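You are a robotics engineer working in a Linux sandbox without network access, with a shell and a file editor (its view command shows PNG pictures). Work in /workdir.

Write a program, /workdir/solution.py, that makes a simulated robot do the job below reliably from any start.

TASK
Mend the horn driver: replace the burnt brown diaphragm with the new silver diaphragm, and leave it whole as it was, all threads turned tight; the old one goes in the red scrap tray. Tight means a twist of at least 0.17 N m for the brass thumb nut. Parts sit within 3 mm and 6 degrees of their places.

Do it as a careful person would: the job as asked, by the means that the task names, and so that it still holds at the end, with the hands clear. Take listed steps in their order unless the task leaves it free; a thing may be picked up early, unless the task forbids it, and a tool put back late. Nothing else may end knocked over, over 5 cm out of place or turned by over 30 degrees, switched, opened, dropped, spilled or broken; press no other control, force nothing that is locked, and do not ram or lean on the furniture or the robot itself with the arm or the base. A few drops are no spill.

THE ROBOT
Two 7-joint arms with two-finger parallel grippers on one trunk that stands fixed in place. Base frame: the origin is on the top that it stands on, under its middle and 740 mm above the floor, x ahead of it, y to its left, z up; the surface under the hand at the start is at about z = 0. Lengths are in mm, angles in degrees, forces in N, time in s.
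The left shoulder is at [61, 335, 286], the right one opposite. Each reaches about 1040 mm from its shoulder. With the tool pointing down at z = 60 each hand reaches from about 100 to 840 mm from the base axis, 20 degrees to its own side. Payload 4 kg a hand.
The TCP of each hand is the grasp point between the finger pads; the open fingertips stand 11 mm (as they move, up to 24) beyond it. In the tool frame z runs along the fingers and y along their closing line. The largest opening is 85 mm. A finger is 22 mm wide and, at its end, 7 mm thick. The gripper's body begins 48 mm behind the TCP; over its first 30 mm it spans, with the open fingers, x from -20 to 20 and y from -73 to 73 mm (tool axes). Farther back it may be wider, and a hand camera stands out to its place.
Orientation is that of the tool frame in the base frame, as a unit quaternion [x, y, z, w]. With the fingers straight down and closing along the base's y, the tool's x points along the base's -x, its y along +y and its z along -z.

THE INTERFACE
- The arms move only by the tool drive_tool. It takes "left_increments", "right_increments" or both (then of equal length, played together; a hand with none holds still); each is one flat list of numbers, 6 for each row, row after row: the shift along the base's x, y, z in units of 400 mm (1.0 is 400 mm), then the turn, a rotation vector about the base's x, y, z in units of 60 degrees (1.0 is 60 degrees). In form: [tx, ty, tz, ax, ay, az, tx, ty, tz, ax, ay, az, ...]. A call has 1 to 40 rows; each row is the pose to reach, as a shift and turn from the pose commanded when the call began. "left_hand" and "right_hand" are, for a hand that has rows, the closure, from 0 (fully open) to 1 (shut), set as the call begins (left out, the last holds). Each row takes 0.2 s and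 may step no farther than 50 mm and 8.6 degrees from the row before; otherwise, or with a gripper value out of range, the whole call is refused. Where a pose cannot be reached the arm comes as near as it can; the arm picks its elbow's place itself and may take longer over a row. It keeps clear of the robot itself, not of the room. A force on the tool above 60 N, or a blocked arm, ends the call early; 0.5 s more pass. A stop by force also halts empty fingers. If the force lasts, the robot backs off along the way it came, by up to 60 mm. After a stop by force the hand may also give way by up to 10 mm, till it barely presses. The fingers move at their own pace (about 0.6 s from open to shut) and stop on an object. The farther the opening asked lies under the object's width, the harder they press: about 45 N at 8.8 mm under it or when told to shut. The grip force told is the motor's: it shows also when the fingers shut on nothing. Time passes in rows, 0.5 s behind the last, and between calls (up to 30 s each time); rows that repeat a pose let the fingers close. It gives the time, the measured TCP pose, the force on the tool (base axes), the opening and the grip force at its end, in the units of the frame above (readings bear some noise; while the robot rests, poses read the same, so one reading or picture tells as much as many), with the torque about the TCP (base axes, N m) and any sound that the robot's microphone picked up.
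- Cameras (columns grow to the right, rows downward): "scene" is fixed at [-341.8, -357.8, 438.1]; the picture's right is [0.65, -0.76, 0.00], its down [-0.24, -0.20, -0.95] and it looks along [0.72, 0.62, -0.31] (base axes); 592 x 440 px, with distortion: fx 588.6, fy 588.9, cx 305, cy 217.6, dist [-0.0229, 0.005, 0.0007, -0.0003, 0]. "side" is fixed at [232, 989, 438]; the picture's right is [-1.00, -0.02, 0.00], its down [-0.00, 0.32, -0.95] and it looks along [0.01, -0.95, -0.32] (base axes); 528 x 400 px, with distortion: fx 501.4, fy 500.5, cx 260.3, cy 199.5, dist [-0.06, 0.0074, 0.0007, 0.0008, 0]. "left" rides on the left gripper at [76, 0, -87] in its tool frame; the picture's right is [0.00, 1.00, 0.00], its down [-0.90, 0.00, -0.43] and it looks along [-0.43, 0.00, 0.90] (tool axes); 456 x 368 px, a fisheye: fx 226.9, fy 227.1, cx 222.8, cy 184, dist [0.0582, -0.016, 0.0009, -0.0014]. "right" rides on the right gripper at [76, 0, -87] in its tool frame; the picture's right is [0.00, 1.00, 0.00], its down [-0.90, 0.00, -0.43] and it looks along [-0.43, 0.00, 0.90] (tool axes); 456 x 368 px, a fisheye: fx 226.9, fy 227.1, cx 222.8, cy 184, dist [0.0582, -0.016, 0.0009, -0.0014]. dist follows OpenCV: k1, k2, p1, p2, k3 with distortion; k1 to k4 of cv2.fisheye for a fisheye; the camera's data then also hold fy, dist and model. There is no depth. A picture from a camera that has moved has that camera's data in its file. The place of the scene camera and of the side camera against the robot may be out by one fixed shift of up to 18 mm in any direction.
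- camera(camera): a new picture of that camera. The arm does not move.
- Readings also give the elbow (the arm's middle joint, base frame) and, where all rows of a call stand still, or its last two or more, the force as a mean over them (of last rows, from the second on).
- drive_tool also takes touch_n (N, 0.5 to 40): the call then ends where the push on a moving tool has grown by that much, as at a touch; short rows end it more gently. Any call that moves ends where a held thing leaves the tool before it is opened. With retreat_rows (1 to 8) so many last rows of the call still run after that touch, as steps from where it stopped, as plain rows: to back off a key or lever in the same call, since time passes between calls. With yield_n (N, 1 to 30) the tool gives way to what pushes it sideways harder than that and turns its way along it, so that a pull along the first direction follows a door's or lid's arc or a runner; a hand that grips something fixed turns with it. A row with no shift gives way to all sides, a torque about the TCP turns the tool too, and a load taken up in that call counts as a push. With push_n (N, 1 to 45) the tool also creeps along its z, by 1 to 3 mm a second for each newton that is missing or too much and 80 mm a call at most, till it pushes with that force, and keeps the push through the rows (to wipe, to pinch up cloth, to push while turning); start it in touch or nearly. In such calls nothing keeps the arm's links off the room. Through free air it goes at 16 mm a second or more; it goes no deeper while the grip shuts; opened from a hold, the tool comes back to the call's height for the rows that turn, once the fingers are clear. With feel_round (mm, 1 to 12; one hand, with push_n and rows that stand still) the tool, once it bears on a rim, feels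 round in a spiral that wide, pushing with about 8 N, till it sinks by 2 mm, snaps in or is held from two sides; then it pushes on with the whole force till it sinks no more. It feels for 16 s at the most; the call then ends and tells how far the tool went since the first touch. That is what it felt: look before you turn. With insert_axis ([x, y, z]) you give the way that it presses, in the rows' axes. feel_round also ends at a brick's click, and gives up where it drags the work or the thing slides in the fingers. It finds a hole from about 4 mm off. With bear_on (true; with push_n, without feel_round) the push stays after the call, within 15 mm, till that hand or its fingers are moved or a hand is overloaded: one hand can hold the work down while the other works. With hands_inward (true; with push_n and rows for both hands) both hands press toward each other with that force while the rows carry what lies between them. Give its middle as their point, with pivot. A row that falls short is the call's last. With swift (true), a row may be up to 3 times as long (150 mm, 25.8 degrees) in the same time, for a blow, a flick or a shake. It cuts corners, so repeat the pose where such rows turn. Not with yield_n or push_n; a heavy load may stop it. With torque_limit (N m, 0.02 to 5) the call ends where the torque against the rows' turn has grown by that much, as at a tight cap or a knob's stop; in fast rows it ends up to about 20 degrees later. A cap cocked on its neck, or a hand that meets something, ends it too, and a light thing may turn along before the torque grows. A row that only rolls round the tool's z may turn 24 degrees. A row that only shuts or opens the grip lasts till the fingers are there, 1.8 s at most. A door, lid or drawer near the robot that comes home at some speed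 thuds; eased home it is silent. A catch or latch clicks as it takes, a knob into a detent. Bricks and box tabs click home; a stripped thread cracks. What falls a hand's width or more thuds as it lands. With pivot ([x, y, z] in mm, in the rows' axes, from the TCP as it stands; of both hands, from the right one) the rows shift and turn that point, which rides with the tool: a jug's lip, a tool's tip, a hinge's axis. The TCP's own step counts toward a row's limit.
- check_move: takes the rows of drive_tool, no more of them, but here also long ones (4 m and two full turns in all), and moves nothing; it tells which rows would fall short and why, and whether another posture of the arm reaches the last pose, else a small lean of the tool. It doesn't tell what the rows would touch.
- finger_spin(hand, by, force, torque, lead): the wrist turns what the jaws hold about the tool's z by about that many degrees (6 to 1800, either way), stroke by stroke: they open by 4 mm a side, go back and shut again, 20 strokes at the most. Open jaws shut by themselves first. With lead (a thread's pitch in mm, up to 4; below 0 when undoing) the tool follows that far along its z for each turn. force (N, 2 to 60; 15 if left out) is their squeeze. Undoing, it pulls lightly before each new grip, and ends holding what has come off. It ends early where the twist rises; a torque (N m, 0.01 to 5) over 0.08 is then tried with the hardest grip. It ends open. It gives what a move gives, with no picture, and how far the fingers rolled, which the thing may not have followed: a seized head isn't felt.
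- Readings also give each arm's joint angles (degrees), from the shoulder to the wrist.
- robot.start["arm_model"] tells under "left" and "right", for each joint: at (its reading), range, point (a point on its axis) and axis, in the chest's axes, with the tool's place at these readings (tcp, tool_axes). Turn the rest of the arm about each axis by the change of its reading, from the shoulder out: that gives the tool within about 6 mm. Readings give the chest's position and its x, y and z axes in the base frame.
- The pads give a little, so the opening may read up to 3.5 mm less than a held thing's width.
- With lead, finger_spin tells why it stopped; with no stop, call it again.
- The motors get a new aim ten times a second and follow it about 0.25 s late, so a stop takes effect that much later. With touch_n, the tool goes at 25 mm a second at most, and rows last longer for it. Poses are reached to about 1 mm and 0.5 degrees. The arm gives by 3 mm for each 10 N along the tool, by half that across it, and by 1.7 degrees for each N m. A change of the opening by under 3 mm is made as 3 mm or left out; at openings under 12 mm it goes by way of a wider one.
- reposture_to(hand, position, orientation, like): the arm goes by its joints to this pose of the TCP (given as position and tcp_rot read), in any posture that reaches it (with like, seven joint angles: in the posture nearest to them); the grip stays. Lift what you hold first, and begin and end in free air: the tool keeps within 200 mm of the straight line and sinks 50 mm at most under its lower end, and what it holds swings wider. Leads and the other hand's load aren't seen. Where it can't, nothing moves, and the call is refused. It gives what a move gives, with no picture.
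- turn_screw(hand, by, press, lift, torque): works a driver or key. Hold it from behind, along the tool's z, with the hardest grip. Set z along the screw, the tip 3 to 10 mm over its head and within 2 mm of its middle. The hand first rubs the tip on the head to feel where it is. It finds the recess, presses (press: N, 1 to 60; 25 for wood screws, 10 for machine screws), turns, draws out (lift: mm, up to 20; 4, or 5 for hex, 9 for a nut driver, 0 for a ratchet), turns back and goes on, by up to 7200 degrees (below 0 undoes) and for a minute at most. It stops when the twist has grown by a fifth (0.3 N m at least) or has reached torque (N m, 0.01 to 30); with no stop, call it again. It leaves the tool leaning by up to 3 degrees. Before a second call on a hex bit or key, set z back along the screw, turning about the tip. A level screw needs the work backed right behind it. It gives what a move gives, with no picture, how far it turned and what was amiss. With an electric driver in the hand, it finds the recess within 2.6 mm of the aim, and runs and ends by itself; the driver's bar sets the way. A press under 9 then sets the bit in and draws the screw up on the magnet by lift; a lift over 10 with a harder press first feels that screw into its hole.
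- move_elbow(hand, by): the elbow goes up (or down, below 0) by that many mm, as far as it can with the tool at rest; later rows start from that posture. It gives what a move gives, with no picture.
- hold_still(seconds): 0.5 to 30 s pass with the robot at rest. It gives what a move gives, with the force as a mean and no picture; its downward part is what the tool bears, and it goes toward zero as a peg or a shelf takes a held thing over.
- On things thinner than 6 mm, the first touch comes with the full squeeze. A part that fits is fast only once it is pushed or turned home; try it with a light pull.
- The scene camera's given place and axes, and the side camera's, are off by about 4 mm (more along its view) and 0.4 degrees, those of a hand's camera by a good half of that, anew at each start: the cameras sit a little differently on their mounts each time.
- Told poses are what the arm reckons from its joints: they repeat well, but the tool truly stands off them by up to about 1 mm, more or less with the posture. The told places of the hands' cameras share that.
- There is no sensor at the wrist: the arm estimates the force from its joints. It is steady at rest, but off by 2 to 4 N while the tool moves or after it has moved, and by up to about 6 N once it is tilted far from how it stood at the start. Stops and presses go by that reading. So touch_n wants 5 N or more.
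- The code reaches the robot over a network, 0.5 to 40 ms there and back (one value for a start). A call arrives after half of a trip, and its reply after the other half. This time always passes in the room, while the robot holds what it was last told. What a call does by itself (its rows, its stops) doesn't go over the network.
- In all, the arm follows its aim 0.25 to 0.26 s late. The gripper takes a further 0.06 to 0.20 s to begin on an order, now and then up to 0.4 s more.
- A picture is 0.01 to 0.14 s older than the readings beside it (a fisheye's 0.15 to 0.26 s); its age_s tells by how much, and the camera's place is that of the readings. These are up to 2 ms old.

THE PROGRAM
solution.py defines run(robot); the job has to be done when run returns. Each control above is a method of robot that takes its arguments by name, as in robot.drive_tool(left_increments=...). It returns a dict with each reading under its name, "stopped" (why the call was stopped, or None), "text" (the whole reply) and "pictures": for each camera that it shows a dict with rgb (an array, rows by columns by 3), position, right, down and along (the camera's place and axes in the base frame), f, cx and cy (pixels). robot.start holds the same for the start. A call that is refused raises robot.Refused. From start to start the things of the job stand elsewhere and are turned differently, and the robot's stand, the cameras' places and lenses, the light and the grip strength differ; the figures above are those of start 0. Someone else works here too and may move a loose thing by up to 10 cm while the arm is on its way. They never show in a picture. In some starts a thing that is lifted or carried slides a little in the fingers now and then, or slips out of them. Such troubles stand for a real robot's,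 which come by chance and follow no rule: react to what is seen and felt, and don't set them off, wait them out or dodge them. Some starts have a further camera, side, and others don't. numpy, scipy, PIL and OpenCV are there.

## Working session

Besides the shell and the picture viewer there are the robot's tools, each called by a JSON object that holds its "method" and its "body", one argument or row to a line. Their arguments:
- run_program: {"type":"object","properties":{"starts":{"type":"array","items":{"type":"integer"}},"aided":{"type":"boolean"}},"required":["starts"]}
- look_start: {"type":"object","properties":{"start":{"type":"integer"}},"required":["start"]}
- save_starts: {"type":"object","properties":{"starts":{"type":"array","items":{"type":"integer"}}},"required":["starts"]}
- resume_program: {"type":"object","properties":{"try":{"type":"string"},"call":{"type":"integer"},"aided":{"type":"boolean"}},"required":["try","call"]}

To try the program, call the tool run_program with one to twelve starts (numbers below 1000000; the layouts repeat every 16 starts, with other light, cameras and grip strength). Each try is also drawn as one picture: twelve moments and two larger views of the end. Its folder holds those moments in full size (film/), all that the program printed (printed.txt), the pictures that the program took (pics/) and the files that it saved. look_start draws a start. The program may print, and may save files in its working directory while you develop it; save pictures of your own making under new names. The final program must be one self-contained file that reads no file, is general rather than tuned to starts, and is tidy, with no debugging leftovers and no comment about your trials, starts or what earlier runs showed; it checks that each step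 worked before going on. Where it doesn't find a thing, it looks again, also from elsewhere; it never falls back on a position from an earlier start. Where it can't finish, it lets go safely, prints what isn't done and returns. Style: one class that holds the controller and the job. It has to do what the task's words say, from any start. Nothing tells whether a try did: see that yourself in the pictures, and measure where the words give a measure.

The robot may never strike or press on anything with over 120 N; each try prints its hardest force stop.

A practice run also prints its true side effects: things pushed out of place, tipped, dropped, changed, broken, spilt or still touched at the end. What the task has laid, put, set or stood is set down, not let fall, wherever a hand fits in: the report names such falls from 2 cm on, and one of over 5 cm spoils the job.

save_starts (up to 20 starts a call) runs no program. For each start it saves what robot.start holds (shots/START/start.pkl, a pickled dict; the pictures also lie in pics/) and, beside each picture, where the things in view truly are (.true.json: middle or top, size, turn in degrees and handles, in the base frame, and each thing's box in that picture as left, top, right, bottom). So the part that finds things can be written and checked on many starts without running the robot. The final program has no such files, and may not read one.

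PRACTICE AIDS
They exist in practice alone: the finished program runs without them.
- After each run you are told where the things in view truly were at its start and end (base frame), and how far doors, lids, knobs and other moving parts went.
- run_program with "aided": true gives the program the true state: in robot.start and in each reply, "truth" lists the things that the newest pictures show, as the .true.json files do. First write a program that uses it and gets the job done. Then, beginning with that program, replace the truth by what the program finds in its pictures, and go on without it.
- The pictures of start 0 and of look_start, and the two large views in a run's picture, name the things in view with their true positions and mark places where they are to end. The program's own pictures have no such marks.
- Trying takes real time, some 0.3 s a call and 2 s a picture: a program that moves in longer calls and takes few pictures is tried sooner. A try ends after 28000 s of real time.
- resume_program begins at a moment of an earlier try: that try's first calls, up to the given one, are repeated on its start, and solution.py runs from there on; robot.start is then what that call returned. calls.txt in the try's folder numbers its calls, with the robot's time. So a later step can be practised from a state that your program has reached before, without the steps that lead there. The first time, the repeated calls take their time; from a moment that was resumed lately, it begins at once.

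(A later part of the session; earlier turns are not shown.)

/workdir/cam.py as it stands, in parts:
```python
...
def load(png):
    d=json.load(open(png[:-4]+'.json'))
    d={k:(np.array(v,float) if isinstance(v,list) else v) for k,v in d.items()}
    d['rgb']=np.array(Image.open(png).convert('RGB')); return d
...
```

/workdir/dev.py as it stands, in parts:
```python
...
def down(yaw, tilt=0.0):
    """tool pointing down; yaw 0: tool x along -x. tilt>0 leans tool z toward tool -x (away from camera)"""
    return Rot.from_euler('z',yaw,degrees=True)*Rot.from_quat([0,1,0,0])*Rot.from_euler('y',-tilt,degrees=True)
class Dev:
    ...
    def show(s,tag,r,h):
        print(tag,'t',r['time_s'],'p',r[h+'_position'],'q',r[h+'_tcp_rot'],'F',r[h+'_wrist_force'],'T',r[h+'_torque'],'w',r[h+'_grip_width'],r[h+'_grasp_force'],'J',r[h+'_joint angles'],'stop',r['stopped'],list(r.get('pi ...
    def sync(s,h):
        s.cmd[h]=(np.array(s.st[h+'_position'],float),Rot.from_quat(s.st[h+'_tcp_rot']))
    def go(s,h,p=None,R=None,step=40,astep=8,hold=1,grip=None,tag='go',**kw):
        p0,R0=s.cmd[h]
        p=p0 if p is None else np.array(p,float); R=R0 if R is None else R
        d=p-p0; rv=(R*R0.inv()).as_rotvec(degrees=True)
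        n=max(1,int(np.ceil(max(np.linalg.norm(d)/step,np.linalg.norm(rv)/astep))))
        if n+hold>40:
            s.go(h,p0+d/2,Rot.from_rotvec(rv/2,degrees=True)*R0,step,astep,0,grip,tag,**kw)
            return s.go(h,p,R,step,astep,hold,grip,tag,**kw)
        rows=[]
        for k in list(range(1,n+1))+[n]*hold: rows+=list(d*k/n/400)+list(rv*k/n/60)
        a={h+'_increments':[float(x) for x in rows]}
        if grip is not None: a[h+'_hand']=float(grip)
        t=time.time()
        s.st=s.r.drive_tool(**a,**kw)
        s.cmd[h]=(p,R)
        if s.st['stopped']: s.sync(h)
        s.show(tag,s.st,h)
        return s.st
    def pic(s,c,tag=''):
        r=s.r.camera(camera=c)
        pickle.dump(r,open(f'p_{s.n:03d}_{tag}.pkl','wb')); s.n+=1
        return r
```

```bash
cd /workdir; python3 -c "
import json,pickle,glob
for i in range(16):
  for j in (i,i+16):
    s=pickle.load(open(f'shots/{j}/start.pkl','rb'))
    T={}
    for f in glob.glob(f'shots/{j}/pics/*.true.json'):
        for t in json.load(open(f))['things']: T[t['name']]=(t.get('centre',t.get('top'))[:2],t['yaw'])
    print(j,len(s['pictures']),s['left_position'],s['left_joint angles'],s['right_position'],s['right_joint angles'],T['horn driver magnet'],T['new silver diaphragm'],s['pictures']['scene']['position'],s['pictures']['left']['f'],s['pictures']['left']['rgb'].shape)
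" | sed 's/\.0//g'
```

```text
0 4 [437, 457.9, 327.9] [7.4, 13, 33.8, 89.6, -7.3, 79.6, -153] [373.9, 43.1, 356.7] [49.9, 24.3, 0.2, 66.3, -0.1, 89.4, 130.2] ([191, 131], -115) ([354, 288], 84) [-341.8 -357.8  438.1] 226.9 (368, 456, 3)
16 4 [430.2, 455.7, 338.2] [23.7, 14.6, 55.7, 89.6, -12.1, 82.2, -147.2] [371.1, 64.2, 300] [52.5, 27.1, 1.6, 72.3, -0.7, 80.6, 128.9] ([191, 131], -115) ([354, 288], 84) [ 77.3 999.7 333.7] 226.9 (368, 456, 3)
1 4 [435.9, 145.2, 307.6] [-0.9, 19.6, -37.7, 87, 12.1, 77.5, 142.2] [441.9, -316.3, 287.4] [-49.8, 40.8, -92.1, 95.7, 40.9, 87.1, 134.5] ([585, -108], 66) ([456, 37], -20) [1215.1 -784.4  311.3] 226.9 (368, 456, 3)
17 4 [368.8, 75.7, 349] [28.5, 12.8, -14, 84.6, 3.2, 83.1, 137.3] [462.2, -286.6, 275.1] [-42.3, 41.6, -87.2, 93.4, 41.7, 85.5, 132] ([585, -108], 66) ([456, 37], -20) [ 835.8 -376.1  989.9] 226.9 (368, 456, 3)
2 4 [449.4, 99, 304.4] [8.9, 23.6, -32.9, 81.2, 12.8, 78.9, 138] [494.7, -224.8, 294.2] [-23.2, 31.5, -61.4, 83.2, 27.8, 81.5, 141.5] ([495, -58], -13) ([419, 139], -178) [ 583.8 -208.8  956.1] 226.9 (368, 456, 3)
18 4 [436.5, 143.8, 278.8] [-2, 21.4, -39.7, 90.7, 14.1, 72.9, 140.2] [478.2, -259.1, 346.1] [-32.9, 30.4, -72.1, 79.6, 28.8, 90.1, 143.4] ([495, -58], -13) ([419, 139], -178) [1157.  -535.8  416.9] 226.9 (368, 456, 3)
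3 4 [432.4, 329.8, 359] [120.3, -33.6, 82, 89.7, 33.5, 94.6, 143.2] [374.6, -33.6, 292.4] [38.8, 18.2, -5.9, 87.4, 1.9, 74.6, 135] ([317, 122], -125) ([344, 364], -143) [  58.3 1291.2  611.1] 226.9 (368, 456, 3)
19 4 [501.9, 375.5, 288.9] [31, 25.7, 56.5, 87.3, -21.7, 78.6, -152.8] [370, -69.5, 352.2] [6.5, 17.9, -46.4, 82.6, 12.9, 84.9, 127.3] ([317, 122], -125) ([344, 364], -143) [-289.1 -451.5  331.8] 226.9 (368, 456, 3)
4 4 [505.3, 417.2, 260.9] [25.8, 29.4, 58.3, 89.1, -25.5, 75.8, -144.5] [375.8, 18.4, 346.5] [47.6, 21.8, 0, 71.9, 0, 86.3, 132.3] ([250, 131], -112) ([231, 337], 179) [-30.3 866.5 334.8] 226.9 (368, 456, 3)
20 4 [414.1, 353.1, 357.6] [115, -37.5, 74.5, 92.6, 36.3, 97.3, 140.9] [372.9, -51.2, 290.5] [34.3, 16.7, -9.8, 90.1, 2.9, 73.4, 135.6] ([250, 131], -112) ([231, 337], 179) [-159.4 -279.2  814.5] 226.9 (368, 456, 3)
5 4 [394.9, 374, 363] [108.1, -36.6, 71.2, 94.2, 34.7, 97.6, 144.1] [372.7, -51.8, 342.6] [34.3, 15.1, -9.7, 82.5, 2.6, 82.6, 136] ([277, 129], -129) ([247, 363], -45) [-226.8 -129.   873.6] 226.9 (368, 456, 3)
21 4 [416.9, 349.1, 313.4] [113.9, -33.5, 83, 99.1, 33.3, 86.1, 145.2] [376.1, 6.8, 276.6] [46.2, 22.4, -0.7, 84, 0.3, 73.6, 133.1] ([277, 129], -129) ([247, 363], -45) [-124.6  195.   990.4] 226.9 (368, 456, 3)
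6 4 [449, 437.9, 349.5] [35.6, 23.4, 76.8, 86, -22.7, 88.4, -139.4] [372.6, -52.4, 334.1] [34.9, 15.2, -8.7, 84, 2.3, 81, 136.3] ([243, 109], 136) ([412, 304], 30) [-584.5   88.6  437.9] 226.9 (368, 456, 3)
22 4 [451.9, 418.7, 311.6] [15.2, 14.5, 36.6, 91.4, -8.8, 77.1, -157.5] [376.2, -4.6, 354.9] [45.6, 19.4, 0, 73.9, 0, 86.7, 134.3] ([243, 109], 136) ([412, 304], 30) [ 680.3 1208.8  361.5] 226.9 (368, 456, 3)
7 4 [503.6, 373.6, 284.1] [31.1, 26.1, 56.3, 87.7, -22, 77.9, -152.8] [374.1, -40.1, 347.2] [40.2, 16, -3.3, 80.2, 1, 83.9, 136.5] ([304, 117], -113) ([206, 315], 97) [-259.  -398.5  610.5] 226.9 (368, 456, 3)
23 4 [444.6, 312.7, 291.1] [-49, 35.4, -85.3, 94.6, 35.6, 83.5, 140] [373.8, -39, 340.2] [38.1, 16.3, -6.2, 81.2, 1.6, 82.6, 135.8] ([304, 117], -113) ([206, 315], 97) [ -45.5 1229.8  520.7] 226.9 (368, 456, 3)
8 4 [445.5, 114.2, 286.1] [8.1, 22.4, -30.6, 85.8, 11.6, 75, 140.1] [488.1, -238.8, 272.5] [-20.3, 26.9, -49.1, 88, 20.8, 74.6, 148.7] ([564, -61], -34) ([265, -120], -149) [1149.4 -404.2  695.4] 226.9 (368, 456, 3)
24 4 [365.9, 89.1, 360.8] [20.9, 11.7, -21.7, 84.3, 4.3, 84.8, 137.5] [422.6, -180.9, 330.2] [-8.8, 15.4, -40.6, 88.3, 10.1, 80.1, 147.4] ([564, -61], -34) ([265, -120], -149) [1296.6 -431.9  403. ] 226.9 (368, 456, 3)
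9 4 [430, 162.5, 345.1] [4.4, 14.9, -26.3, 83.8, 6.6, 82.8, 149.2] [425.6, -173.7, 263.5] [-12, 21, -47.7, 96.6, 16.4, 69.6, 140.3] ([600, -16], 40) ([759, -20], -41) [ 978.1 -179.7  944.1] 226.9 (368, 456, 3)
25 4 [344.2, 150.7, 358.1] [6.9, 4.5, -27.3, 93, 2, 83, 145.7] [436.3, -144.6, 306] [-1.9, 20.1, -39.4, 87.1, 12.9, 77.5, 141.4] ([600, -16], 40) ([759, -20], -41) [1281.  -228.   785.5] 226.9 (368, 456, 3)
10 4 [435.4, 148.3, 284.9] [-1.8, 20.5, -38.3, 90.3, 13, 73.8, 141.5] [365.9, -277.8, 356.2] [115.7, -30.5, 69.9, 99.1, 28.4, 92.1, 132.4] ([537, -113], -17) ([615, 75], -138) [1417.  -277.   450.3] 226.9 (368, 456, 3)
26 4 [449, 99.9, 282.9] [9.6, 24.1, -31.3, 84.3, 12.6, 75.2, 138] [484.1, -326.1, 253.8] [-42, 34.5, -69.1, 92.8, 33.1, 75.9, 147.9] ([537, -113], -17) ([615, 75], -138) [1337.9 -466.4  481. ] 226.9 (368, 456, 3)
11 4 [421.4, 182.5, 328.9] [-21.8, 20.7, -61.7, 88.5, 18.4, 81.7, 139.2] [486.7, -242.1, 320.9] [-21.5, 24.9, -51, 81.7, 19.3, 82.5, 150.6] ([582, 12], -41) ([356, -81], 39) [1170.3 -559.3  479.2] 226.9 (368, 456, 3)
27 4 [495, 227, 255.6] [-22.9, 32.7, -58.7, 88.4, 28.6, 75, 140.8] [432.5, -156.6, 273.6] [-4.4, 20.6, -40.3, 93, 13.9, 71.6, 141.3] ([582, 12], -41) ([356, -81], 39) [1028.2 -718.1  331.2] 226.9 (368, 456, 3)
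12 4 [458.7, 36.1, 363.6] [30.4, 26, -10.4, 62.9, 4.6, 91.4, 140.3] [397.6, -437.5, 284.8] [29.3, 10.7, 56.2, 103.4, -9.3, 70.9, -150.5] ([535, -233], -30) ([595, -52], 84) [1301.7 -710.   421.7] 226.9 (368, 456, 3)
28 4 [457.2, 46.7, 362.8] [27.8, 25.2, -13.2, 64.6, 5.6, 90.9, 140.3] [435.7, -450.7, 329.6] [29.6, 17.8, 64.8, 90.5, -16.3, 82, -143.6] ([535, -233], -30) ([595, -52], 84) [ 947.3 -294.9  976.9] 226.9 (368, 456, 3)
13 4 [480.1, 403.1, 345] [35.2, 25.2, 70.6, 82.6, -23.7, 88.7, -145.7] [447.5, -102.8, 314] [9.7, 22.5, -31, 80.4, 11.6, 80.3, 139.3] ([521, 125], 53) ([604, -107], -5) [ 193.4 -510.2  376.3] 226.9 (368, 456, 3)
29 4 [516.5, 408.8, 262.9] [24.7, 29.8, 55.5, 86.9, -25, 76.5, -146.9] [368.9, -73.9, 322.7] [29.2, 13.4, -13.3, 88.6, 3.3, 78.3, 137.4] ([521, 125], 53) ([604, -107], -5) [ -80.4 -242.6  377.5] 226.9 (368, 456, 3)
14 4 [430.2, 163.1, 267.9] [-5, 20, -39.7, 94.7, 13.5, 70.1, 142.3] [437.7, -139.1, 340.9] [-2.4, 20.2, -42.1, 81, 13.4, 84, 140.6] ([627, 50], 12) ([580, -186], -150) [ 114.9 -594.1  388.3] 226.9 (368, 456, 3)
30 4 [420.3, 185.3, 331.9] [-6.9, 14, -36.8, 88.7, 8.4, 80.1, 149.6] [435.9, -145.9, 358.6] [2.6, 17.3, -32.9, 79.3, 9.4, 86, 145.1] ([627, 50], 12) ([580, -186], -150) [1322.3 -540.8  502.9] 226.9 (368, 456, 3)
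15 4 [440.3, 133.7, 347.7] [4.6, 18.8, -32.4, 79.4, 10, 84.6, 143.4] [470.7, -272.2, 259.8] [-38.3, 38.4, -78.6, 93.5, 37.9, 80, 134.7] ([643, -22], 57) ([454, 31], 88) [ -87.2 -852.1  489.3] 226.9 (368, 456, 3)
31 4 [409.2, 208.8, 352.3] [-35, 23.9, -79.2, 88, 23.5, 87.5, 135.8] [474.3, -265.9, 329.2] [-34.9, 30.4, -72.3, 83.2, 28.8, 87, 143.6] ([643, -22], 57) ([454, 31], 88) [ 953.8 -147.2  924.4] 226.9 (368, 456, 3)
```

```bash
cd /workdir; cat >> dev.py <<'EOF'

class Kin:
    def __init__(s,start,h):
        m=start['arm_model'][h]; s.at=np.array(m['at']); s.rng=np.array(m['range'])
        C=np.array(start['chest axes']).T; c=np.array(start['chest position'])
        s.pt=np.array(m['point'])@C.T+c; s.ax=np.array(m['axis'])@C.T; s.ax/=np.linalg.norm(s.ax,axis=1)[:,None]
        s.tcp=C@np.array(m['tcp'])+c; s.R0=C@np.array(m['tool_axes']).T
    def fk(s,q):
        R=np.eye(3); t=np.zeros(3); P=[];A=[]
        for i in range(7):
            P.append(R@s.pt[i]+t); A.append(R@s.ax[i])
            Ri=Rot.from_rotvec(s.ax[i]*np.radians(q[i]-s.at[i])).as_matrix()
            t=t+R@(s.pt[i]-Ri@s.pt[i]); R=R@Ri
        return R@s.tcp+t,Rot.from_matrix(R@s.R0),np.array(P),np.array(A)
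    def ik(s,p,R,q0,j3=0.):
        q=np.array(q0,float); q[2]=j3; free=[0,1,3,4,5,6]
        for it in range(60):
            tp,tR,P,A=s.fk(q)
            e=np.r_[np.array(p)-tp,300*(R*tR.inv()).as_rotvec()]
            if np.linalg.norm(e)<0.01: return q
            J=np.vstack([np.cross(A,tp-P).T,300*A.T])[:,free]
            dq=np.degrees(J.T@np.linalg.solve(J@J.T+25*np.eye(6),e))
            q[free]+=dq*min(1,25/np.abs(dq).max())
        return None
def tip(w): return 24-(57.15-np.sqrt(57.15**2-max(w/2-5,0)**2))*0.93
def clo(w): return float(np.clip(1-w/85,0,1))
def short(r,h): return '\n'.join(l for l in r['text'].split('\n') if not l.startswith(('left' if h=='right' else 'right','chest')))
def tr(r,*names): return [(t['name'][:12],t.get('centre'),t['yaw'],t.get('tilt')) for t in r['truth'] if any(n in t['name'] for n in names)]
def repost(d,h,q):
    k=Kin(d.k0,h); p,R,_,_=k.fk(q)
    t=time.time()
    d.st=d.r.reposture_to(hand=h,position=[float(x) for x in p],orientation=[float(x) for x in R.as_quat()],like=[float(x) for x in q]); d.sync(h)
    d.show(f'repost {np.round(q)} {np.round(p,1)} {time.time()-t:.1f}s',d.st,h)
def roll(d,h,deg,dz=0,grip=None,pre=0,**kw):
    """roll about the tool z"""
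    p0,R0=d.cmd[h]; z=R0.apply([0,0,1]); n=int(np.ceil(abs(deg)/23.9)); rows=[0.]*6*pre
    for k in range(1,n+1): rows+=list(z*dz*k/n/400)+list(z*deg*k/n/60)
    a={h+'_increments':[float(x) for x in rows]}
    if grip is not None: a[h+'_hand']=grip
    t=time.time()
    d.st=d.r.drive_tool(**a,**kw)
    d.cmd[h]=(p0+z*dz,R0*Rot.from_euler('z',deg,degrees=True))
    d.show(f'roll {deg} {time.time()-t:.1f}s',d.st,h)
    if d.st['stopped']: d.sync(h)
    return d.st
EOF
cat > solution.py <<'EOF'
import sys,os,time
sys.path.insert(0,'/workdir')
from dev import *
def run(robot):
    d=Dev(robot); d.k0=robot.start
    t0=time.time()
    T={t['name']:t for t in robot.start['truth']}
    m=T['horn driver magnet']; c=np.array(m['centre'][:2]); yaw=m['yaw']
    d.go('left',d.cmd['left'][0]*[1,1,0]+[0,0,400],step=25)
    repost(d,'left',[3,-10,0,85,0,90,90])
    h='right'; k=Kin(robot.start,h)
    n=c+46*np.array([np.cos(np.radians(yaw+45)),np.sin(np.radians(yaw+45))])
    q=k.ik([*n,250],down(30),[30,30,0,80,0,80,130],0); print(q)
    q[6]=165
    repost(d,h,q)
    R=d.cmd[h][1]; x=R.apply([1,0,0]); R=down(np.degrees(np.arctan2(-x[1],-x[0])))
    d.go(h,[*n,160],R,grip=clo(32))
    d.go(h,[*n,110],step=10)
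    print(short(d.st,h))
    for i in range(8):
        d.go(h,grip=clo(10) if i==0 else clo(20),hold=0,tag='shut')
        roll(d,h,-330,-0.73)
        d.go(h,grip=clo(32),hold=0,tag='open')
        r=d.pic(h,'nut'); print(tr(r,'nut')[:1],tr(r,'magnet'),time.time()-t0)
        if i==5: break
        roll(d,h,330)
    print(short(d.st,h))
EOF
```

```text
(no output)
```

{"method": "run_program", "body": {
  "starts": [2,10],
  "aided": true
}}

```text
start 2: the program ran to its end; ended at 83 s after 34 calls; force stops 0; side effects: none; picture: runs/005_start2/film.png
truly, at the start (base frame, mm): horn driver magnet middle [495.0, -58.0, 41.0], turned -13.0 degrees; new silver diaphragm middle [419.0, 139.0, 8.0], turned -178.0 degrees; blue clamp ring middle [495.0, -58.0, 61.0], turned -13.0 degrees; black back cover middle [495.0, -58.0, 74.0], turned -13.0 degrees; brass thumb nut middle [534.0, -34.0, 83.0], turned -13.0 degrees; brass thumb nut middle [470.0, -19.0, 83.0], turned -13.0 degrees; brass thumb nut middle [456.0, -83.0, 83.0], turned -13.0 degrees; brass thumb nut middle [519.0, -97.0, 83.0], turned -13.0 degrees; burnt brown diaphragm middle [495.0, -58.0, 51.0], turned -13.0 degrees; red scrap tray top [725.0, -15.0, 4.0], turned -26.0 degrees; leaflet middle [578.0, 288.0, 133.0], turned -9.0 degrees; red scrap tray middle [725.0, -15.0, 15.0], turned -26.0 degrees
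truly, at the end (base frame, mm): horn driver magnet middle [495.0, -58.0, 41.0], turned -13.0 degrees; new silver diaphragm middle [419.0, 139.0, 8.0], turned -178.0 degrees; blue clamp ring middle [495.0, -58.0, 61.0], turned -13.0 degrees; black back cover middle [495.0, -58.0, 74.0], turned -13.0 degrees; brass thumb nut middle [534.0, -34.0, 87.0], turned -115.0 degrees; brass thumb nut middle [471.0, -19.0, 83.0], turned -13.0 degrees; brass thumb nut middle [456.0, -82.0, 83.0], turned -13.0 degrees; brass thumb nut middle [519.0, -98.0, 83.0], turned -13.0 degrees; burnt brown diaphragm middle [495.0, -58.0, 51.0], turned -13.0 degrees; red scrap tray top [725.0, -15.0, 4.0], turned -26.0 degrees; red scrap tray middle [725.0, -15.0, 15.0], turned -26.0 degrees; leaflet middle [578.0, 288.0, 133.0], turned -9.0 degrees
, -102.5, 76.6, 86.1, 103.4, 175.2] stop None []
open t 56.2 p [534.4, -33.8, 113.1] q [-0.605, 0.796, 0.002, 0.002] F [0.3, -0.4, -0.4] T [0.09, 0.09, 0.1] w 31.9 0.0 J [1.3, 83.2, -102.5, 76.7, 86.1, 103.4, 175.2] stop None []
[('brass thumb ', [534.0, -34.0, 86.0], -53.0, 0)] [('horn driver ', [495.0, -58.0, 41.0], -13.0, 0)] 107.09900522232056
roll 330 3.1s t 61.5 p [534.2, -32.9, 113.0] q [0.79, -0.614, -0.003, -0.002] F [0.2, -0.3, 1.2] T [0.15, 0.05, 0.07] w 31.9 0.1 J [61.0, 55.2, 59.8, 79.3, -48.5, 72.7, -73.6] stop None []
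shut t 62.6 p [533.4, -34.1, 112.8] q [0.789, -0.614, -0.004, 0.001] F [-2.5, -2.3, 2.2] T [0.15, 0.04, 0.06] w 22.1 15.6 J [60.8, 55.2, 59.7, 79.2, -48.2, 73.0, -73.8] stop None []
roll -330 15.1s t 68.4 p [534.3, -34.4, 114.2] q [-0.603, 0.798, 0.004, 0.001] F [-5.3, -1.9, 0.4] T [0.1, 0.1, 0.11] w 22.1 16.0 J [1.1, 83.0, -102.5, 76.5, 85.7, 103.2, 175.4] stop None []
open t 69.8 p [534.7, -34.5, 114.4] q [-0.605, 0.797, 0.006, 0.002] F [-0.3, 0.2, 1.2] T [0.07, -0.03, 0.05] w 31.9 0.1 J [0.9, 83.0, -102.4, 76.6, 85.6, 103.0, 175.6] stop None []
[('brass thumb ', [534.0, -34.0, 86.0], -82.0, 0)] [('horn driver ', [495.0, -58.0, 41.0], -13.0, 0)] 130.71145486831665
roll 330 3.3s t 75.1 p [534.4, -33.6, 113.8] q [0.789, -0.614, -0.003, -0.003] F [-0.1, -0.5, 1.1] T [0.2, 0.02, 0.12] w 31.9 0.0 J [61.8, 56.0, 62.1, 79.6, -50.3, 73.8, -72.5] stop None []
shut t 76.0 p [533.1, -33.8, 113.9] q [0.789, -0.614, -0.005, 0.0] F [-1.9, -1.7, 3.7] T [0.19, 0.07, 0.09] w 22.1 15.5 J [61.7, 56.1, 62.0, 79.3, -50.0, 74.1, -72.8] stop None []
roll -330 14.6s t 81.8 p [534.5, -34.0, 114.6] q [-0.605, 0.796, 0.004, 0.002] F [-3.0, -1.3, 1.5] T [0.04, 0.13, -0.02] w 22.1 16.2 J [1.1, 83.1, -102.8, 76.5, 85.9, 103.4, 175.5] stop None []
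open t 82.7 p [534.5, -33.9, 113.8] q [-0.603, 0.798, 0.003, 0.001] F [-0.1, -0.8, 0.6] T [0.13, -0.07, -0.01] w 31.9 0.1 J [1.2, 83.1, -102.5, 76.4, 85.9, 103.4, 175.3] stop None []
[('brass thumb ', [534.0, -34.0, 87.0], -115.0, 0)] [('horn driver ', [495.0, -58.0, 41.0], -13.0, 0)] 152.18409776687622
time_s: 82.7
right_position: [534.5, -33.9, 113.8]
right_tcp_rot: [-0.603, 0.798, 0.003, 0.001]
right_wrist_force: [-0.1, -0.8, 0.6]
right_mean force: [-1.09, -0.93, 1.01]
right_torque: [0.13, -0.07, -0.01]
right_grip_width: 31.9
right_grasp_force: 0.1
right_joint angles: [1.2, 83.1, -102.5, 76.4, 85.9, 103.4, 175.3]
right_elbow: [477.0, -334.1, 343.1]
right joints allow a turn about the tool's z of: [360.0, 0.0]

start 10: the program ran to its end; ended at 85 s after 34 calls; force stops 0; side effects: none; picture: runs/005_start10/film.png
truly, at the start (base frame, mm): horn driver magnet middle [537.0, -113.0, 41.0], turned -17.0 degrees; new silver diaphragm middle [615.0, 75.0, 8.0], turned -138.0 degrees; blue clamp ring middle [537.0, -113.0, 61.0], turned -17.0 degrees; black back cover middle [537.0, -113.0, 74.0], turned -17.0 degrees; brass thumb nut middle [578.0, -92.0, 83.0], turned -17.0 degrees; brass thumb nut middle [516.0, -73.0, 83.0], turned -17.0 degrees; brass thumb nut middle [497.0, -135.0, 83.0], turned -17.0 degrees; brass thumb nut middle [559.0, -154.0, 83.0], turned -17.0 degrees; burnt brown diaphragm middle [537.0, -113.0, 51.0], turned -17.0 degrees; red scrap tray top [893.0, 67.0, 4.0], turned 7.0 degrees; leaflet middle [598.0, 373.0, 133.0], turned 10.0 degrees
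truly, at the end (base frame, mm): horn driver magnet middle [538.0, -113.0, 41.0], turned -17.0 degrees; new silver diaphragm middle [615.0, 75.0, 8.0], turned -138.0 degrees; blue clamp ring middle [538.0, -113.0, 61.0], turned -17.0 degrees; black back cover middle [538.0, -113.0, 74.0], turned -17.0 degrees; brass thumb nut middle [578.0, -91.0, 87.0], turned -113.0 degrees; brass thumb nut middle [516.0, -73.0, 83.0], turned -17.0 degrees; brass thumb nut middle [497.0, -135.0, 83.0], turned -17.0 degrees; brass thumb nut middle [559.0, -154.0, 83.0], turned -17.0 degrees; burnt brown diaphragm middle [538.0, -113.0, 51.0], turned -17.0 degrees; red scrap tray top [893.0, 67.0, 4.0], turned 7.0 degrees; red scrap tray middle [893.0, 67.0, 15.0], turned 7.0 degrees
05.7, 175.3] stop None []
open t 57.0 p [578.2, -91.6, 112.5] q [-0.541, 0.841, -0.002, -0.001] F [-0.9, 0.8, -0.9] T [-0.26, -0.07, -0.16] w 32.0 0.1 J [-4.3, 84.4, -104.4, 73.4, 88.7, 105.5, 175.5] stop None []
[('brass thumb ', [578.0, -91.0, 86.0], -52.0, 0)] [('horn driver ', [538.0, -113.0, 41.0], -17.0, 0)] 95.56078457832336
roll 330 2.7s t 62.2 p [578.2, -90.9, 112.2] q [0.738, -0.675, 0.002, 0.001] F [0.3, -0.8, -0.5] T [0.12, 0.03, -0.14] w 32.0 0.0 J [53.2, 56.6, 60.2, 76.6, -48.7, 73.9, -76.7] stop None []
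shut t 63.3 p [577.8, -91.4, 112.1] q [0.741, -0.672, 0.002, -0.001] F [0.6, -0.6, -0.3] T [-0.1, 0.21, -0.15] w 22.1 17.0 J [53.1, 56.4, 60.0, 76.8, -48.6, 73.6, -76.2] stop None []
roll -330 14.6s t 68.8 p [577.4, -91.4, 112.5] q [-0.542, 0.841, -0.002, -0.001] F [-3.7, 1.8, -3.2] T [-0.44, 0.21, -0.23] w 22.1 17.0 J [-4.1, 84.9, -105.1, 73.6, 89.4, 106.1, 175.3] stop None []
open t 70.1 p [577.6, -91.6, 112.9] q [-0.542, 0.84, -0.003, 0.0] F [0.2, 1.6, -1.0] T [-0.42, 0.14, -0.24] w 32.0 0.1 J [-4.1, 84.7, -104.9, 73.6, 89.2, 106.0, 175.4] stop None []
[('brass thumb ', [578.0, -91.0, 86.0], -83.0, 0)] [('horn driver ', [538.0, -113.0, 41.0], -17.0, 0)] 118.22697758674622
roll 330 2.5s t 75.2 p [577.9, -90.9, 114.4] q [0.739, -0.674, 0.002, -0.003] F [1.0, 0.3, 0.4] T [-0.13, 0.12, -0.1] w 32.0 0.1 J [55.0, 58.7, 65.7, 77.0, -53.2, 76.6, -73.9] stop None []
shut t 76.9 p [578.0, -91.5, 112.7] q [0.739, -0.674, 0.001, 0.002] F [1.2, 0.6, 0.9] T [-0.13, 0.14, -0.2] w 22.1 16.8 J [54.7, 59.0, 65.5, 76.4, -52.9, 77.1, -74.2] stop None []
roll -330 12.6s t 82.4 p [577.6, -91.4, 113.7] q [-0.542, 0.841, -0.001, -0.001] F [-4.2, 1.0, -1.8] T [-0.27, 0.19, -0.15] w 22.1 17.3 J [-4.1, 84.9, -105.4, 73.5, 89.3, 106.3, 175.4] stop None []
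open t 85.1 p [577.5, -91.7, 112.4] q [-0.542, 0.841, -0.001, -0.001] F [1.2, 0.8, -1.1] T [-0.17, 0.26, -0.08] w 32.0 0.2 J [-4.1, 84.9, -105.1, 73.5, 89.2, 106.1, 175.4] stop None []
[('brass thumb ', [578.0, -91.0, 87.0], -113.0, 0)] [('horn driver ', [538.0, -113.0, 41.0], -17.0, 0)] 140.40643548965454
time_s: 85.1
right_position: [577.5, -91.7, 112.4]
right_tcp_rot: [-0.542, 0.841, -0.001, -0.001]
right_wrist_force: [1.2, 0.8, -1.1]
right_mean force: [0.7, 0.94, -1.26]
right_torque: [-0.17, 0.26, -0.08]
right_grip_width: 32.0
right_grasp_force: 0.2
right_joint angles: [-4.1, 84.9, -105.1, 73.5, 89.2, 106.1, 175.4]
right_elbow: [476.0, -374.0, 330.0]
right joints allow a turn about the tool's z of: [350.0, 0.0]
```

```bash
cd /workdir; ls -ld --time-style=full-iso runs/*/solution.py runs/*/printed.txt; cut -c1-230 runs/004*/printed.txt
```

```text
-rw-r--r-- 1 agent agent 5339 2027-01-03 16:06:58.936210664 +0000 runs/002_start2/printed.txt
-rw-r--r-- 1 agent agent  815 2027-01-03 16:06:41.067925388 +0000 runs/002_start2/solution.py
-rw-r--r-- 1 agent agent 7602 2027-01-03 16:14:44.008902122 +0000 runs/003_start2/printed.txt
-rw-r--r-- 1 agent agent 1071 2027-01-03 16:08:31.919002251 +0000 runs/003_start2/solution.py
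-rw-r--r-- 1 agent agent 6961 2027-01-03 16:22:24.939570969 +0000 runs/005_start10/printed.txt
-rw-r--r-- 1 agent agent 1059 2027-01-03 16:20:03.879825416 +0000 runs/005_start10/solution.py
-rw-r--r-- 1 agent agent 6900 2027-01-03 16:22:36.126377572 +0000 runs/005_start2/printed.txt
-rw-r--r-- 1 agent agent 1059 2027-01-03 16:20:03.278321232 +0000 runs/005_start2/solution.pycut: 'runs/004*/printed.txt': No such file or directory
```

```bash
cd /workdir; cut -c1-210 runs/005_start2/printed.txt | head -34
```

```text
go t 1.6 p [448.9, 99.4, 400.2] q [0.0, 1.0, 0.0, 0.0] F [0.8, -1.2, 0.4] T [0.25, 0.19, 0.01] w 85.3 0.0 J [10.4, 22.4, -33.5, 65.0, 12.2, 95.9, 139.4] stop None []
repost [  3 -10   0  85   0  90  90] [370.3 312.3 482.9] 1.6s t 4.7 p [370.2, 312.3, 483.4] q [-0.684, 0.718, -0.095, 0.089] F [-0.2, -1.1, -0.9] T [0.13, -0.02, 0.08] w 85.3 0.1 J [0.7, -9.9, -1.7, 84.8, -0.5,
[ 3.18844250e+01  3.66753822e+01  0.00000000e+00  6.51041172e+01
 -3.31288299e-03  7.82274637e+01  1.78122851e+02]
repost [ 32.  37.   0.  65.  -0.  78. 165.] [534.  -33.6 250. ] 1.6s t 8.1 p [533.6, -33.5, 249.7] q [-0.145, 0.989, -0.002, -0.002] F [0.3, -1.6, 1.6] T [0.24, 0.03, -0.06] w 85.3 0.1 J [30.6, 36.9, -2.7, 64.8
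go t 9.4 p [534.2, -33.8, 160.1] q [-0.145, 0.989, 0.003, 0.0] F [0.3, 0.5, 1.2] T [-0.02, -0.06, 0.0] w 32.8 0.1 J [29.6, 40.9, -4.0, 74.7, 2.6, 64.4, 163.0] stop None []
go t 11.1 p [534.4, -33.7, 110.1] q [-0.145, 0.989, 0.003, 0.0] F [-0.5, -0.7, 1.7] T [0.26, -0.02, 0.26] w 32.8 0.1 J [30.2, 44.2, -2.8, 78.1, 2.0, 57.5, 163.5] stop None []
time_s: 11.1
right_position: [534.4, -33.7, 110.1]
right_tcp_rot: [-0.145, 0.989, 0.003, 0.0]
right_wrist_force: [-0.5, -0.7, 1.7]
right_torque: [0.26, -0.02, 0.26]
right_grip_width: 32.8
right_grasp_force: 0.1
right_joint angles: [30.2, 44.2, -2.8, 78.1, 2.0, 57.5, 163.5]
right_elbow: [316.0, -187.0, 587.0]
right joints allow a turn about the tool's z of: [360.0, -50.0]
shut t 12.2 p [534.5, -33.8, 110.3] q [-0.146, 0.989, 0.003, 0.001] F [-0.6, -0.9, 2.1] T [0.27, -0.04, 0.28] w 22.1 53.3 J [30.2, 44.2, -2.8, 78.2, 2.0, 57.5, 163.5] stop None []
roll -330 16.2s t 15.4 p [534.3, -33.0, 110.7] q [-0.605, 0.796, 0.001, 0.003] F [-1.4, 3.1, 1.7] T [0.01, 0.02, -0.03] w 22.1 53.5 J [1.3, 83.5, -102.7, 76.9, 86.6, 103.3, 175.2] stop None []
open t 16.3 p [534.5, -34.1, 111.0] q [-0.605, 0.796, 0.004, 0.0] F [0.1, -0.1, 1.2] T [-0.07, 0.06, -0.16] w 32.3 0.0 J [1.2, 83.5, -102.6, 76.5, 86.1, 103.3, 175.6] stop None []
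[('brass thumb ', [534.0, -34.0, 84.0], 45.0, 0)] [('horn driver ', [495.0, -59.0, 41.0], -13.0, 0)] 28.39513635635376
roll 330 3.1s t 21.6 p [534.1, -32.8, 110.4] q [0.789, -0.615, -0.003, -0.002] F [0.5, -0.3, 1.1] T [0.13, -0.03, -0.02] w 32.3 0.0 J [61.6, 56.2, 61.5, 79.6, -50.1, 73.3, -72.9] stop None []
shut t 22.8 p [533.3, -34.2, 110.1] q [0.79, -0.613, -0.002, 0.002] F [-2.6, -2.2, 1.0] T [0.12, 0.04, 0.1] w 22.1 15.8 J [61.6, 56.2, 61.4, 79.4, -49.6, 73.5, -72.9] stop None []
roll -330 19.5s t 28.6 p [534.2, -34.2, 111.7] q [-0.605, 0.796, 0.005, 0.001] F [-6.1, -1.1, -0.2] T [-0.05, 0.09, 0.04] w 22.1 16.4 J [1.1, 83.4, -102.6, 76.6, 86.0, 103.2, 175.5] stop None []
open t 30.0 p [534.6, -34.3, 112.0] q [-0.605, 0.796, 0.006, 0.002] F [0.3, -0.9, 1.6] T [0.18, 0.09, 0.14] w 31.9 0.0 J [0.9, 83.3, -102.5, 76.7, 85.9, 103.0, 175.7] stop None []
[('brass thumb ', [534.0, -34.0, 84.0], 11.0, 0)] [('horn driver ', [495.0, -58.0, 41.0], -13.0, 0)] 56.86145758628845
roll 330 2.9s t 35.3 p [534.3, -33.2, 111.0] q [0.79, -0.613, -0.001, -0.002] F [-0.5, -0.5, 0.0] T [0.07, -0.05, -0.03] w 31.9 0.1 J [61.7, 56.1, 61.6, 79.6, -49.9, 73.3, -72.7] stop None []
shut t 36.4 p [533.1, -33.8, 110.9] q [0.79, -0.613, -0.003, 0.001] F [-1.6, -0.3, 2.0] T [0.0, 0.11, -0.01] w 22.1 15.6 J [61.6, 56.1, 61.4, 79.5, -49.7, 73.5, -72.7] stop None []
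roll -330 18.1s t 41.9 p [534.2, -34.1, 112.4] q [-0.605, 0.797, 0.002, 0.003] F [-1.7, 0.7, 0.9] T [0.03, 0.1, 0.05] w 22.1 16.4 J [1.2, 83.2, -102.5, 76.7, 86.1, 103.3, 175.3] stop None []
open t 42.8 p [534.5, -34.1, 111.3] q [-0.605, 0.797, 0.002, 0.003] F [0.7, -0.2, 0.7] T [0.01, 0.06, 0.08] w 31.9 0.0 J [1.1, 83.2, -102.3, 76.8, 86.1, 103.1, 175.3] stop None []
[('brass thumb ', [534.0, -34.0, 85.0], -22.0, 0)] [('horn driver ', [495.0, -58.0, 41.0], -13.0, 0)] 82.03821039199829
roll 330 2.8s t 48.1 p [534.3, -33.2, 112.2] q [0.788, -0.616, -0.001, -0.001] F [-0.7, -1.1, 1.4] T [0.15, -0.1, 0.04] w 31.9 0.1 J [61.7, 56.1, 61.7, 79.4, -49.9, 73.5, -73.1] stop None []
shut t 49.3 p [533.2, -33.7, 111.5] q [0.79, -0.613, -0.003, 0.001] F [-2.5, 0.7, 2.7] T [-0.02, -0.05, 0.02] w 22.1 16.5 J [61.6, 56.1, 61.5, 79.3, -49.7, 73.8, -72.7] stop None []
roll -330 18.0s t 55.3 p [534.3, -33.8, 113.0] q [-0.605, 0.796, 0.002, 0.002] F [-0.6, 0.1, -0.4] T [0.11, 0.08, 0.11] w 22.1 16.0 J [1.3, 83.2, -102.5, 76.6, 86.1, 103.4, 175.2] stop None []
```

```bash
cd /workdir; cat >> dev.py <<'EOF'
def uv(a): return np.array([np.cos(np.radians(a)),np.sin(np.radians(a))])
def toolyaw(R):
    y=R.apply([0,1,0]); return np.degrees(np.arctan2(-y[0],y[1]))
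def wrap(a): return (a+180)%360-180
def turn_to(d,h,yaw,z=None):
    """turn to yaw, keeping J7 in range"""
    cur=toolyaw(d.cmd[h][1]); j7=d.st[h+'_joint angles'][6]; s=1 if h=='right' else -1
    best=min((wrap(yaw-cur)+k*360 for k in(-1,0,1)),key=lambda a:abs(j7+s*a*0.8))
    if abs(best)>1: roll(d,h,-best)
    d.go(h,R=down(yaw),hold=0)
EOF
cat > solution.py <<'EOF'
import sys,os,time
sys.path.insert(0,'/workdir')
from dev import *
def run(robot):
    d=Dev(robot); d.k0=robot.start
    t0=time.time()
    T={t['name']:t for t in robot.start['truth']}
    m=T['horn driver magnet']; c=np.array(m['centre'][:2]); yaw=m['yaw']
    d.go('left',d.cmd['left'][0]*[1,1,0]+[0,0,400],step=25)
    repost(d,'left',[3,-10,0,85,0,90,90])
    h='right'; k=Kin(robot.start,h)
    q=k.ik([*c,250],down(30),[30,30,0,80,0,80,130],0); q[6]=0
    repost(d,h,q)
    def views(tag,z):
        for a in (yaw+180,yaw+270):
            turn_to(d,h,a)
            d.go(h,[*(c+50*uv(a)),z],grip=0)
            r=d.pic(h,tag)
        print(tr(r,'')); return r
    def here():
        r=d.pic(h,'here'); return [np.array(t['centre'][:2]) for t in r['truth'] if 'magnet' in t['name']][0]
    views('whole',140)
    for i in range(4):
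        c=here()
        n=c+46*uv(yaw+45+90*i)
        d.go(h,[*n,150],grip=clo(32))
        roll(d,h,(d.st[h+'_joint angles'][6]+100)/0.76)
        d.go(h,[*n,110],step=10)
        for j in range(7):
            d.go(h,grip=clo(10) if j==0 else clo(20),hold=0,tag='shut')
            roll(d,h,-280,-0.62)
            d.go(h,grip=clo(32),hold=0,tag='open')
            roll(d,h,280)
        r=d.pic(h,'nut'); print(tr(r,'nut','magnet'),time.time()-t0)
        r=robot.finger_spin(hand=h,by=-900,force=15,lead=-0.8); d.st=r; d.sync(h); print(short(r,h),time.time()-t0)
        p=d.cmd[h][0]
        r=d.pic(h,'nutoff'); print(tr(r,'nut','magnet'))
        d.go(h,p+[0,0,35],down(toolyaw(d.cmd[h][1])),step=8)
        r=d.pic(h,'nutheld'); print(tr(r,'nut','magnet'))
        g=[c[0]-100+70*i,c[1]-130]
        d.go(h,[*g,150]); d.go(h,[*g,50]); d.go(h,[*g,30],step=3,touch_n=6,tag='set')
        d.go(h,grip=clo(36),hold=1); d.go(h,[*g,75],step=20)
        r=d.pic(h,'nutset'); print(tr(r,'nut'))
        d.go(h,[*g,150]); d.go(h,[*c,150])
    views('nonuts',130)
    c=here()
    turn_to(d,h,yaw+180)
    d.go(h,[*c,130],grip=clo(72)); d.go(h,[*c,91],step=10)
    d.go(h,grip=clo(52),hold=2,tag='grip cover'); d.pic(h,'covergrip')
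    d.go(h,[*c,116],step=4); d.go(h,[*c,150]); r=d.pic(h,'coverheld'); print(tr(r,''))
    g=c+[-170,0]
    d.go(h,[*g,150]); d.go(h,[*g,45]); d.go(h,[*g,18],step=3,touch_n=6,tag='set')
    d.go(h,grip=clo(75),hold=1); d.go(h,[*g,70],step=20); r=d.pic(h,'coverset'); print(tr(r,''))
    d.go(h,[*g,150]); d.go(h,[*c,150])
    r=views('nocover',120); print(r['truth'])
    d.pic('scene'); d.pic('side')
EOF
```

```text
(no output)
```

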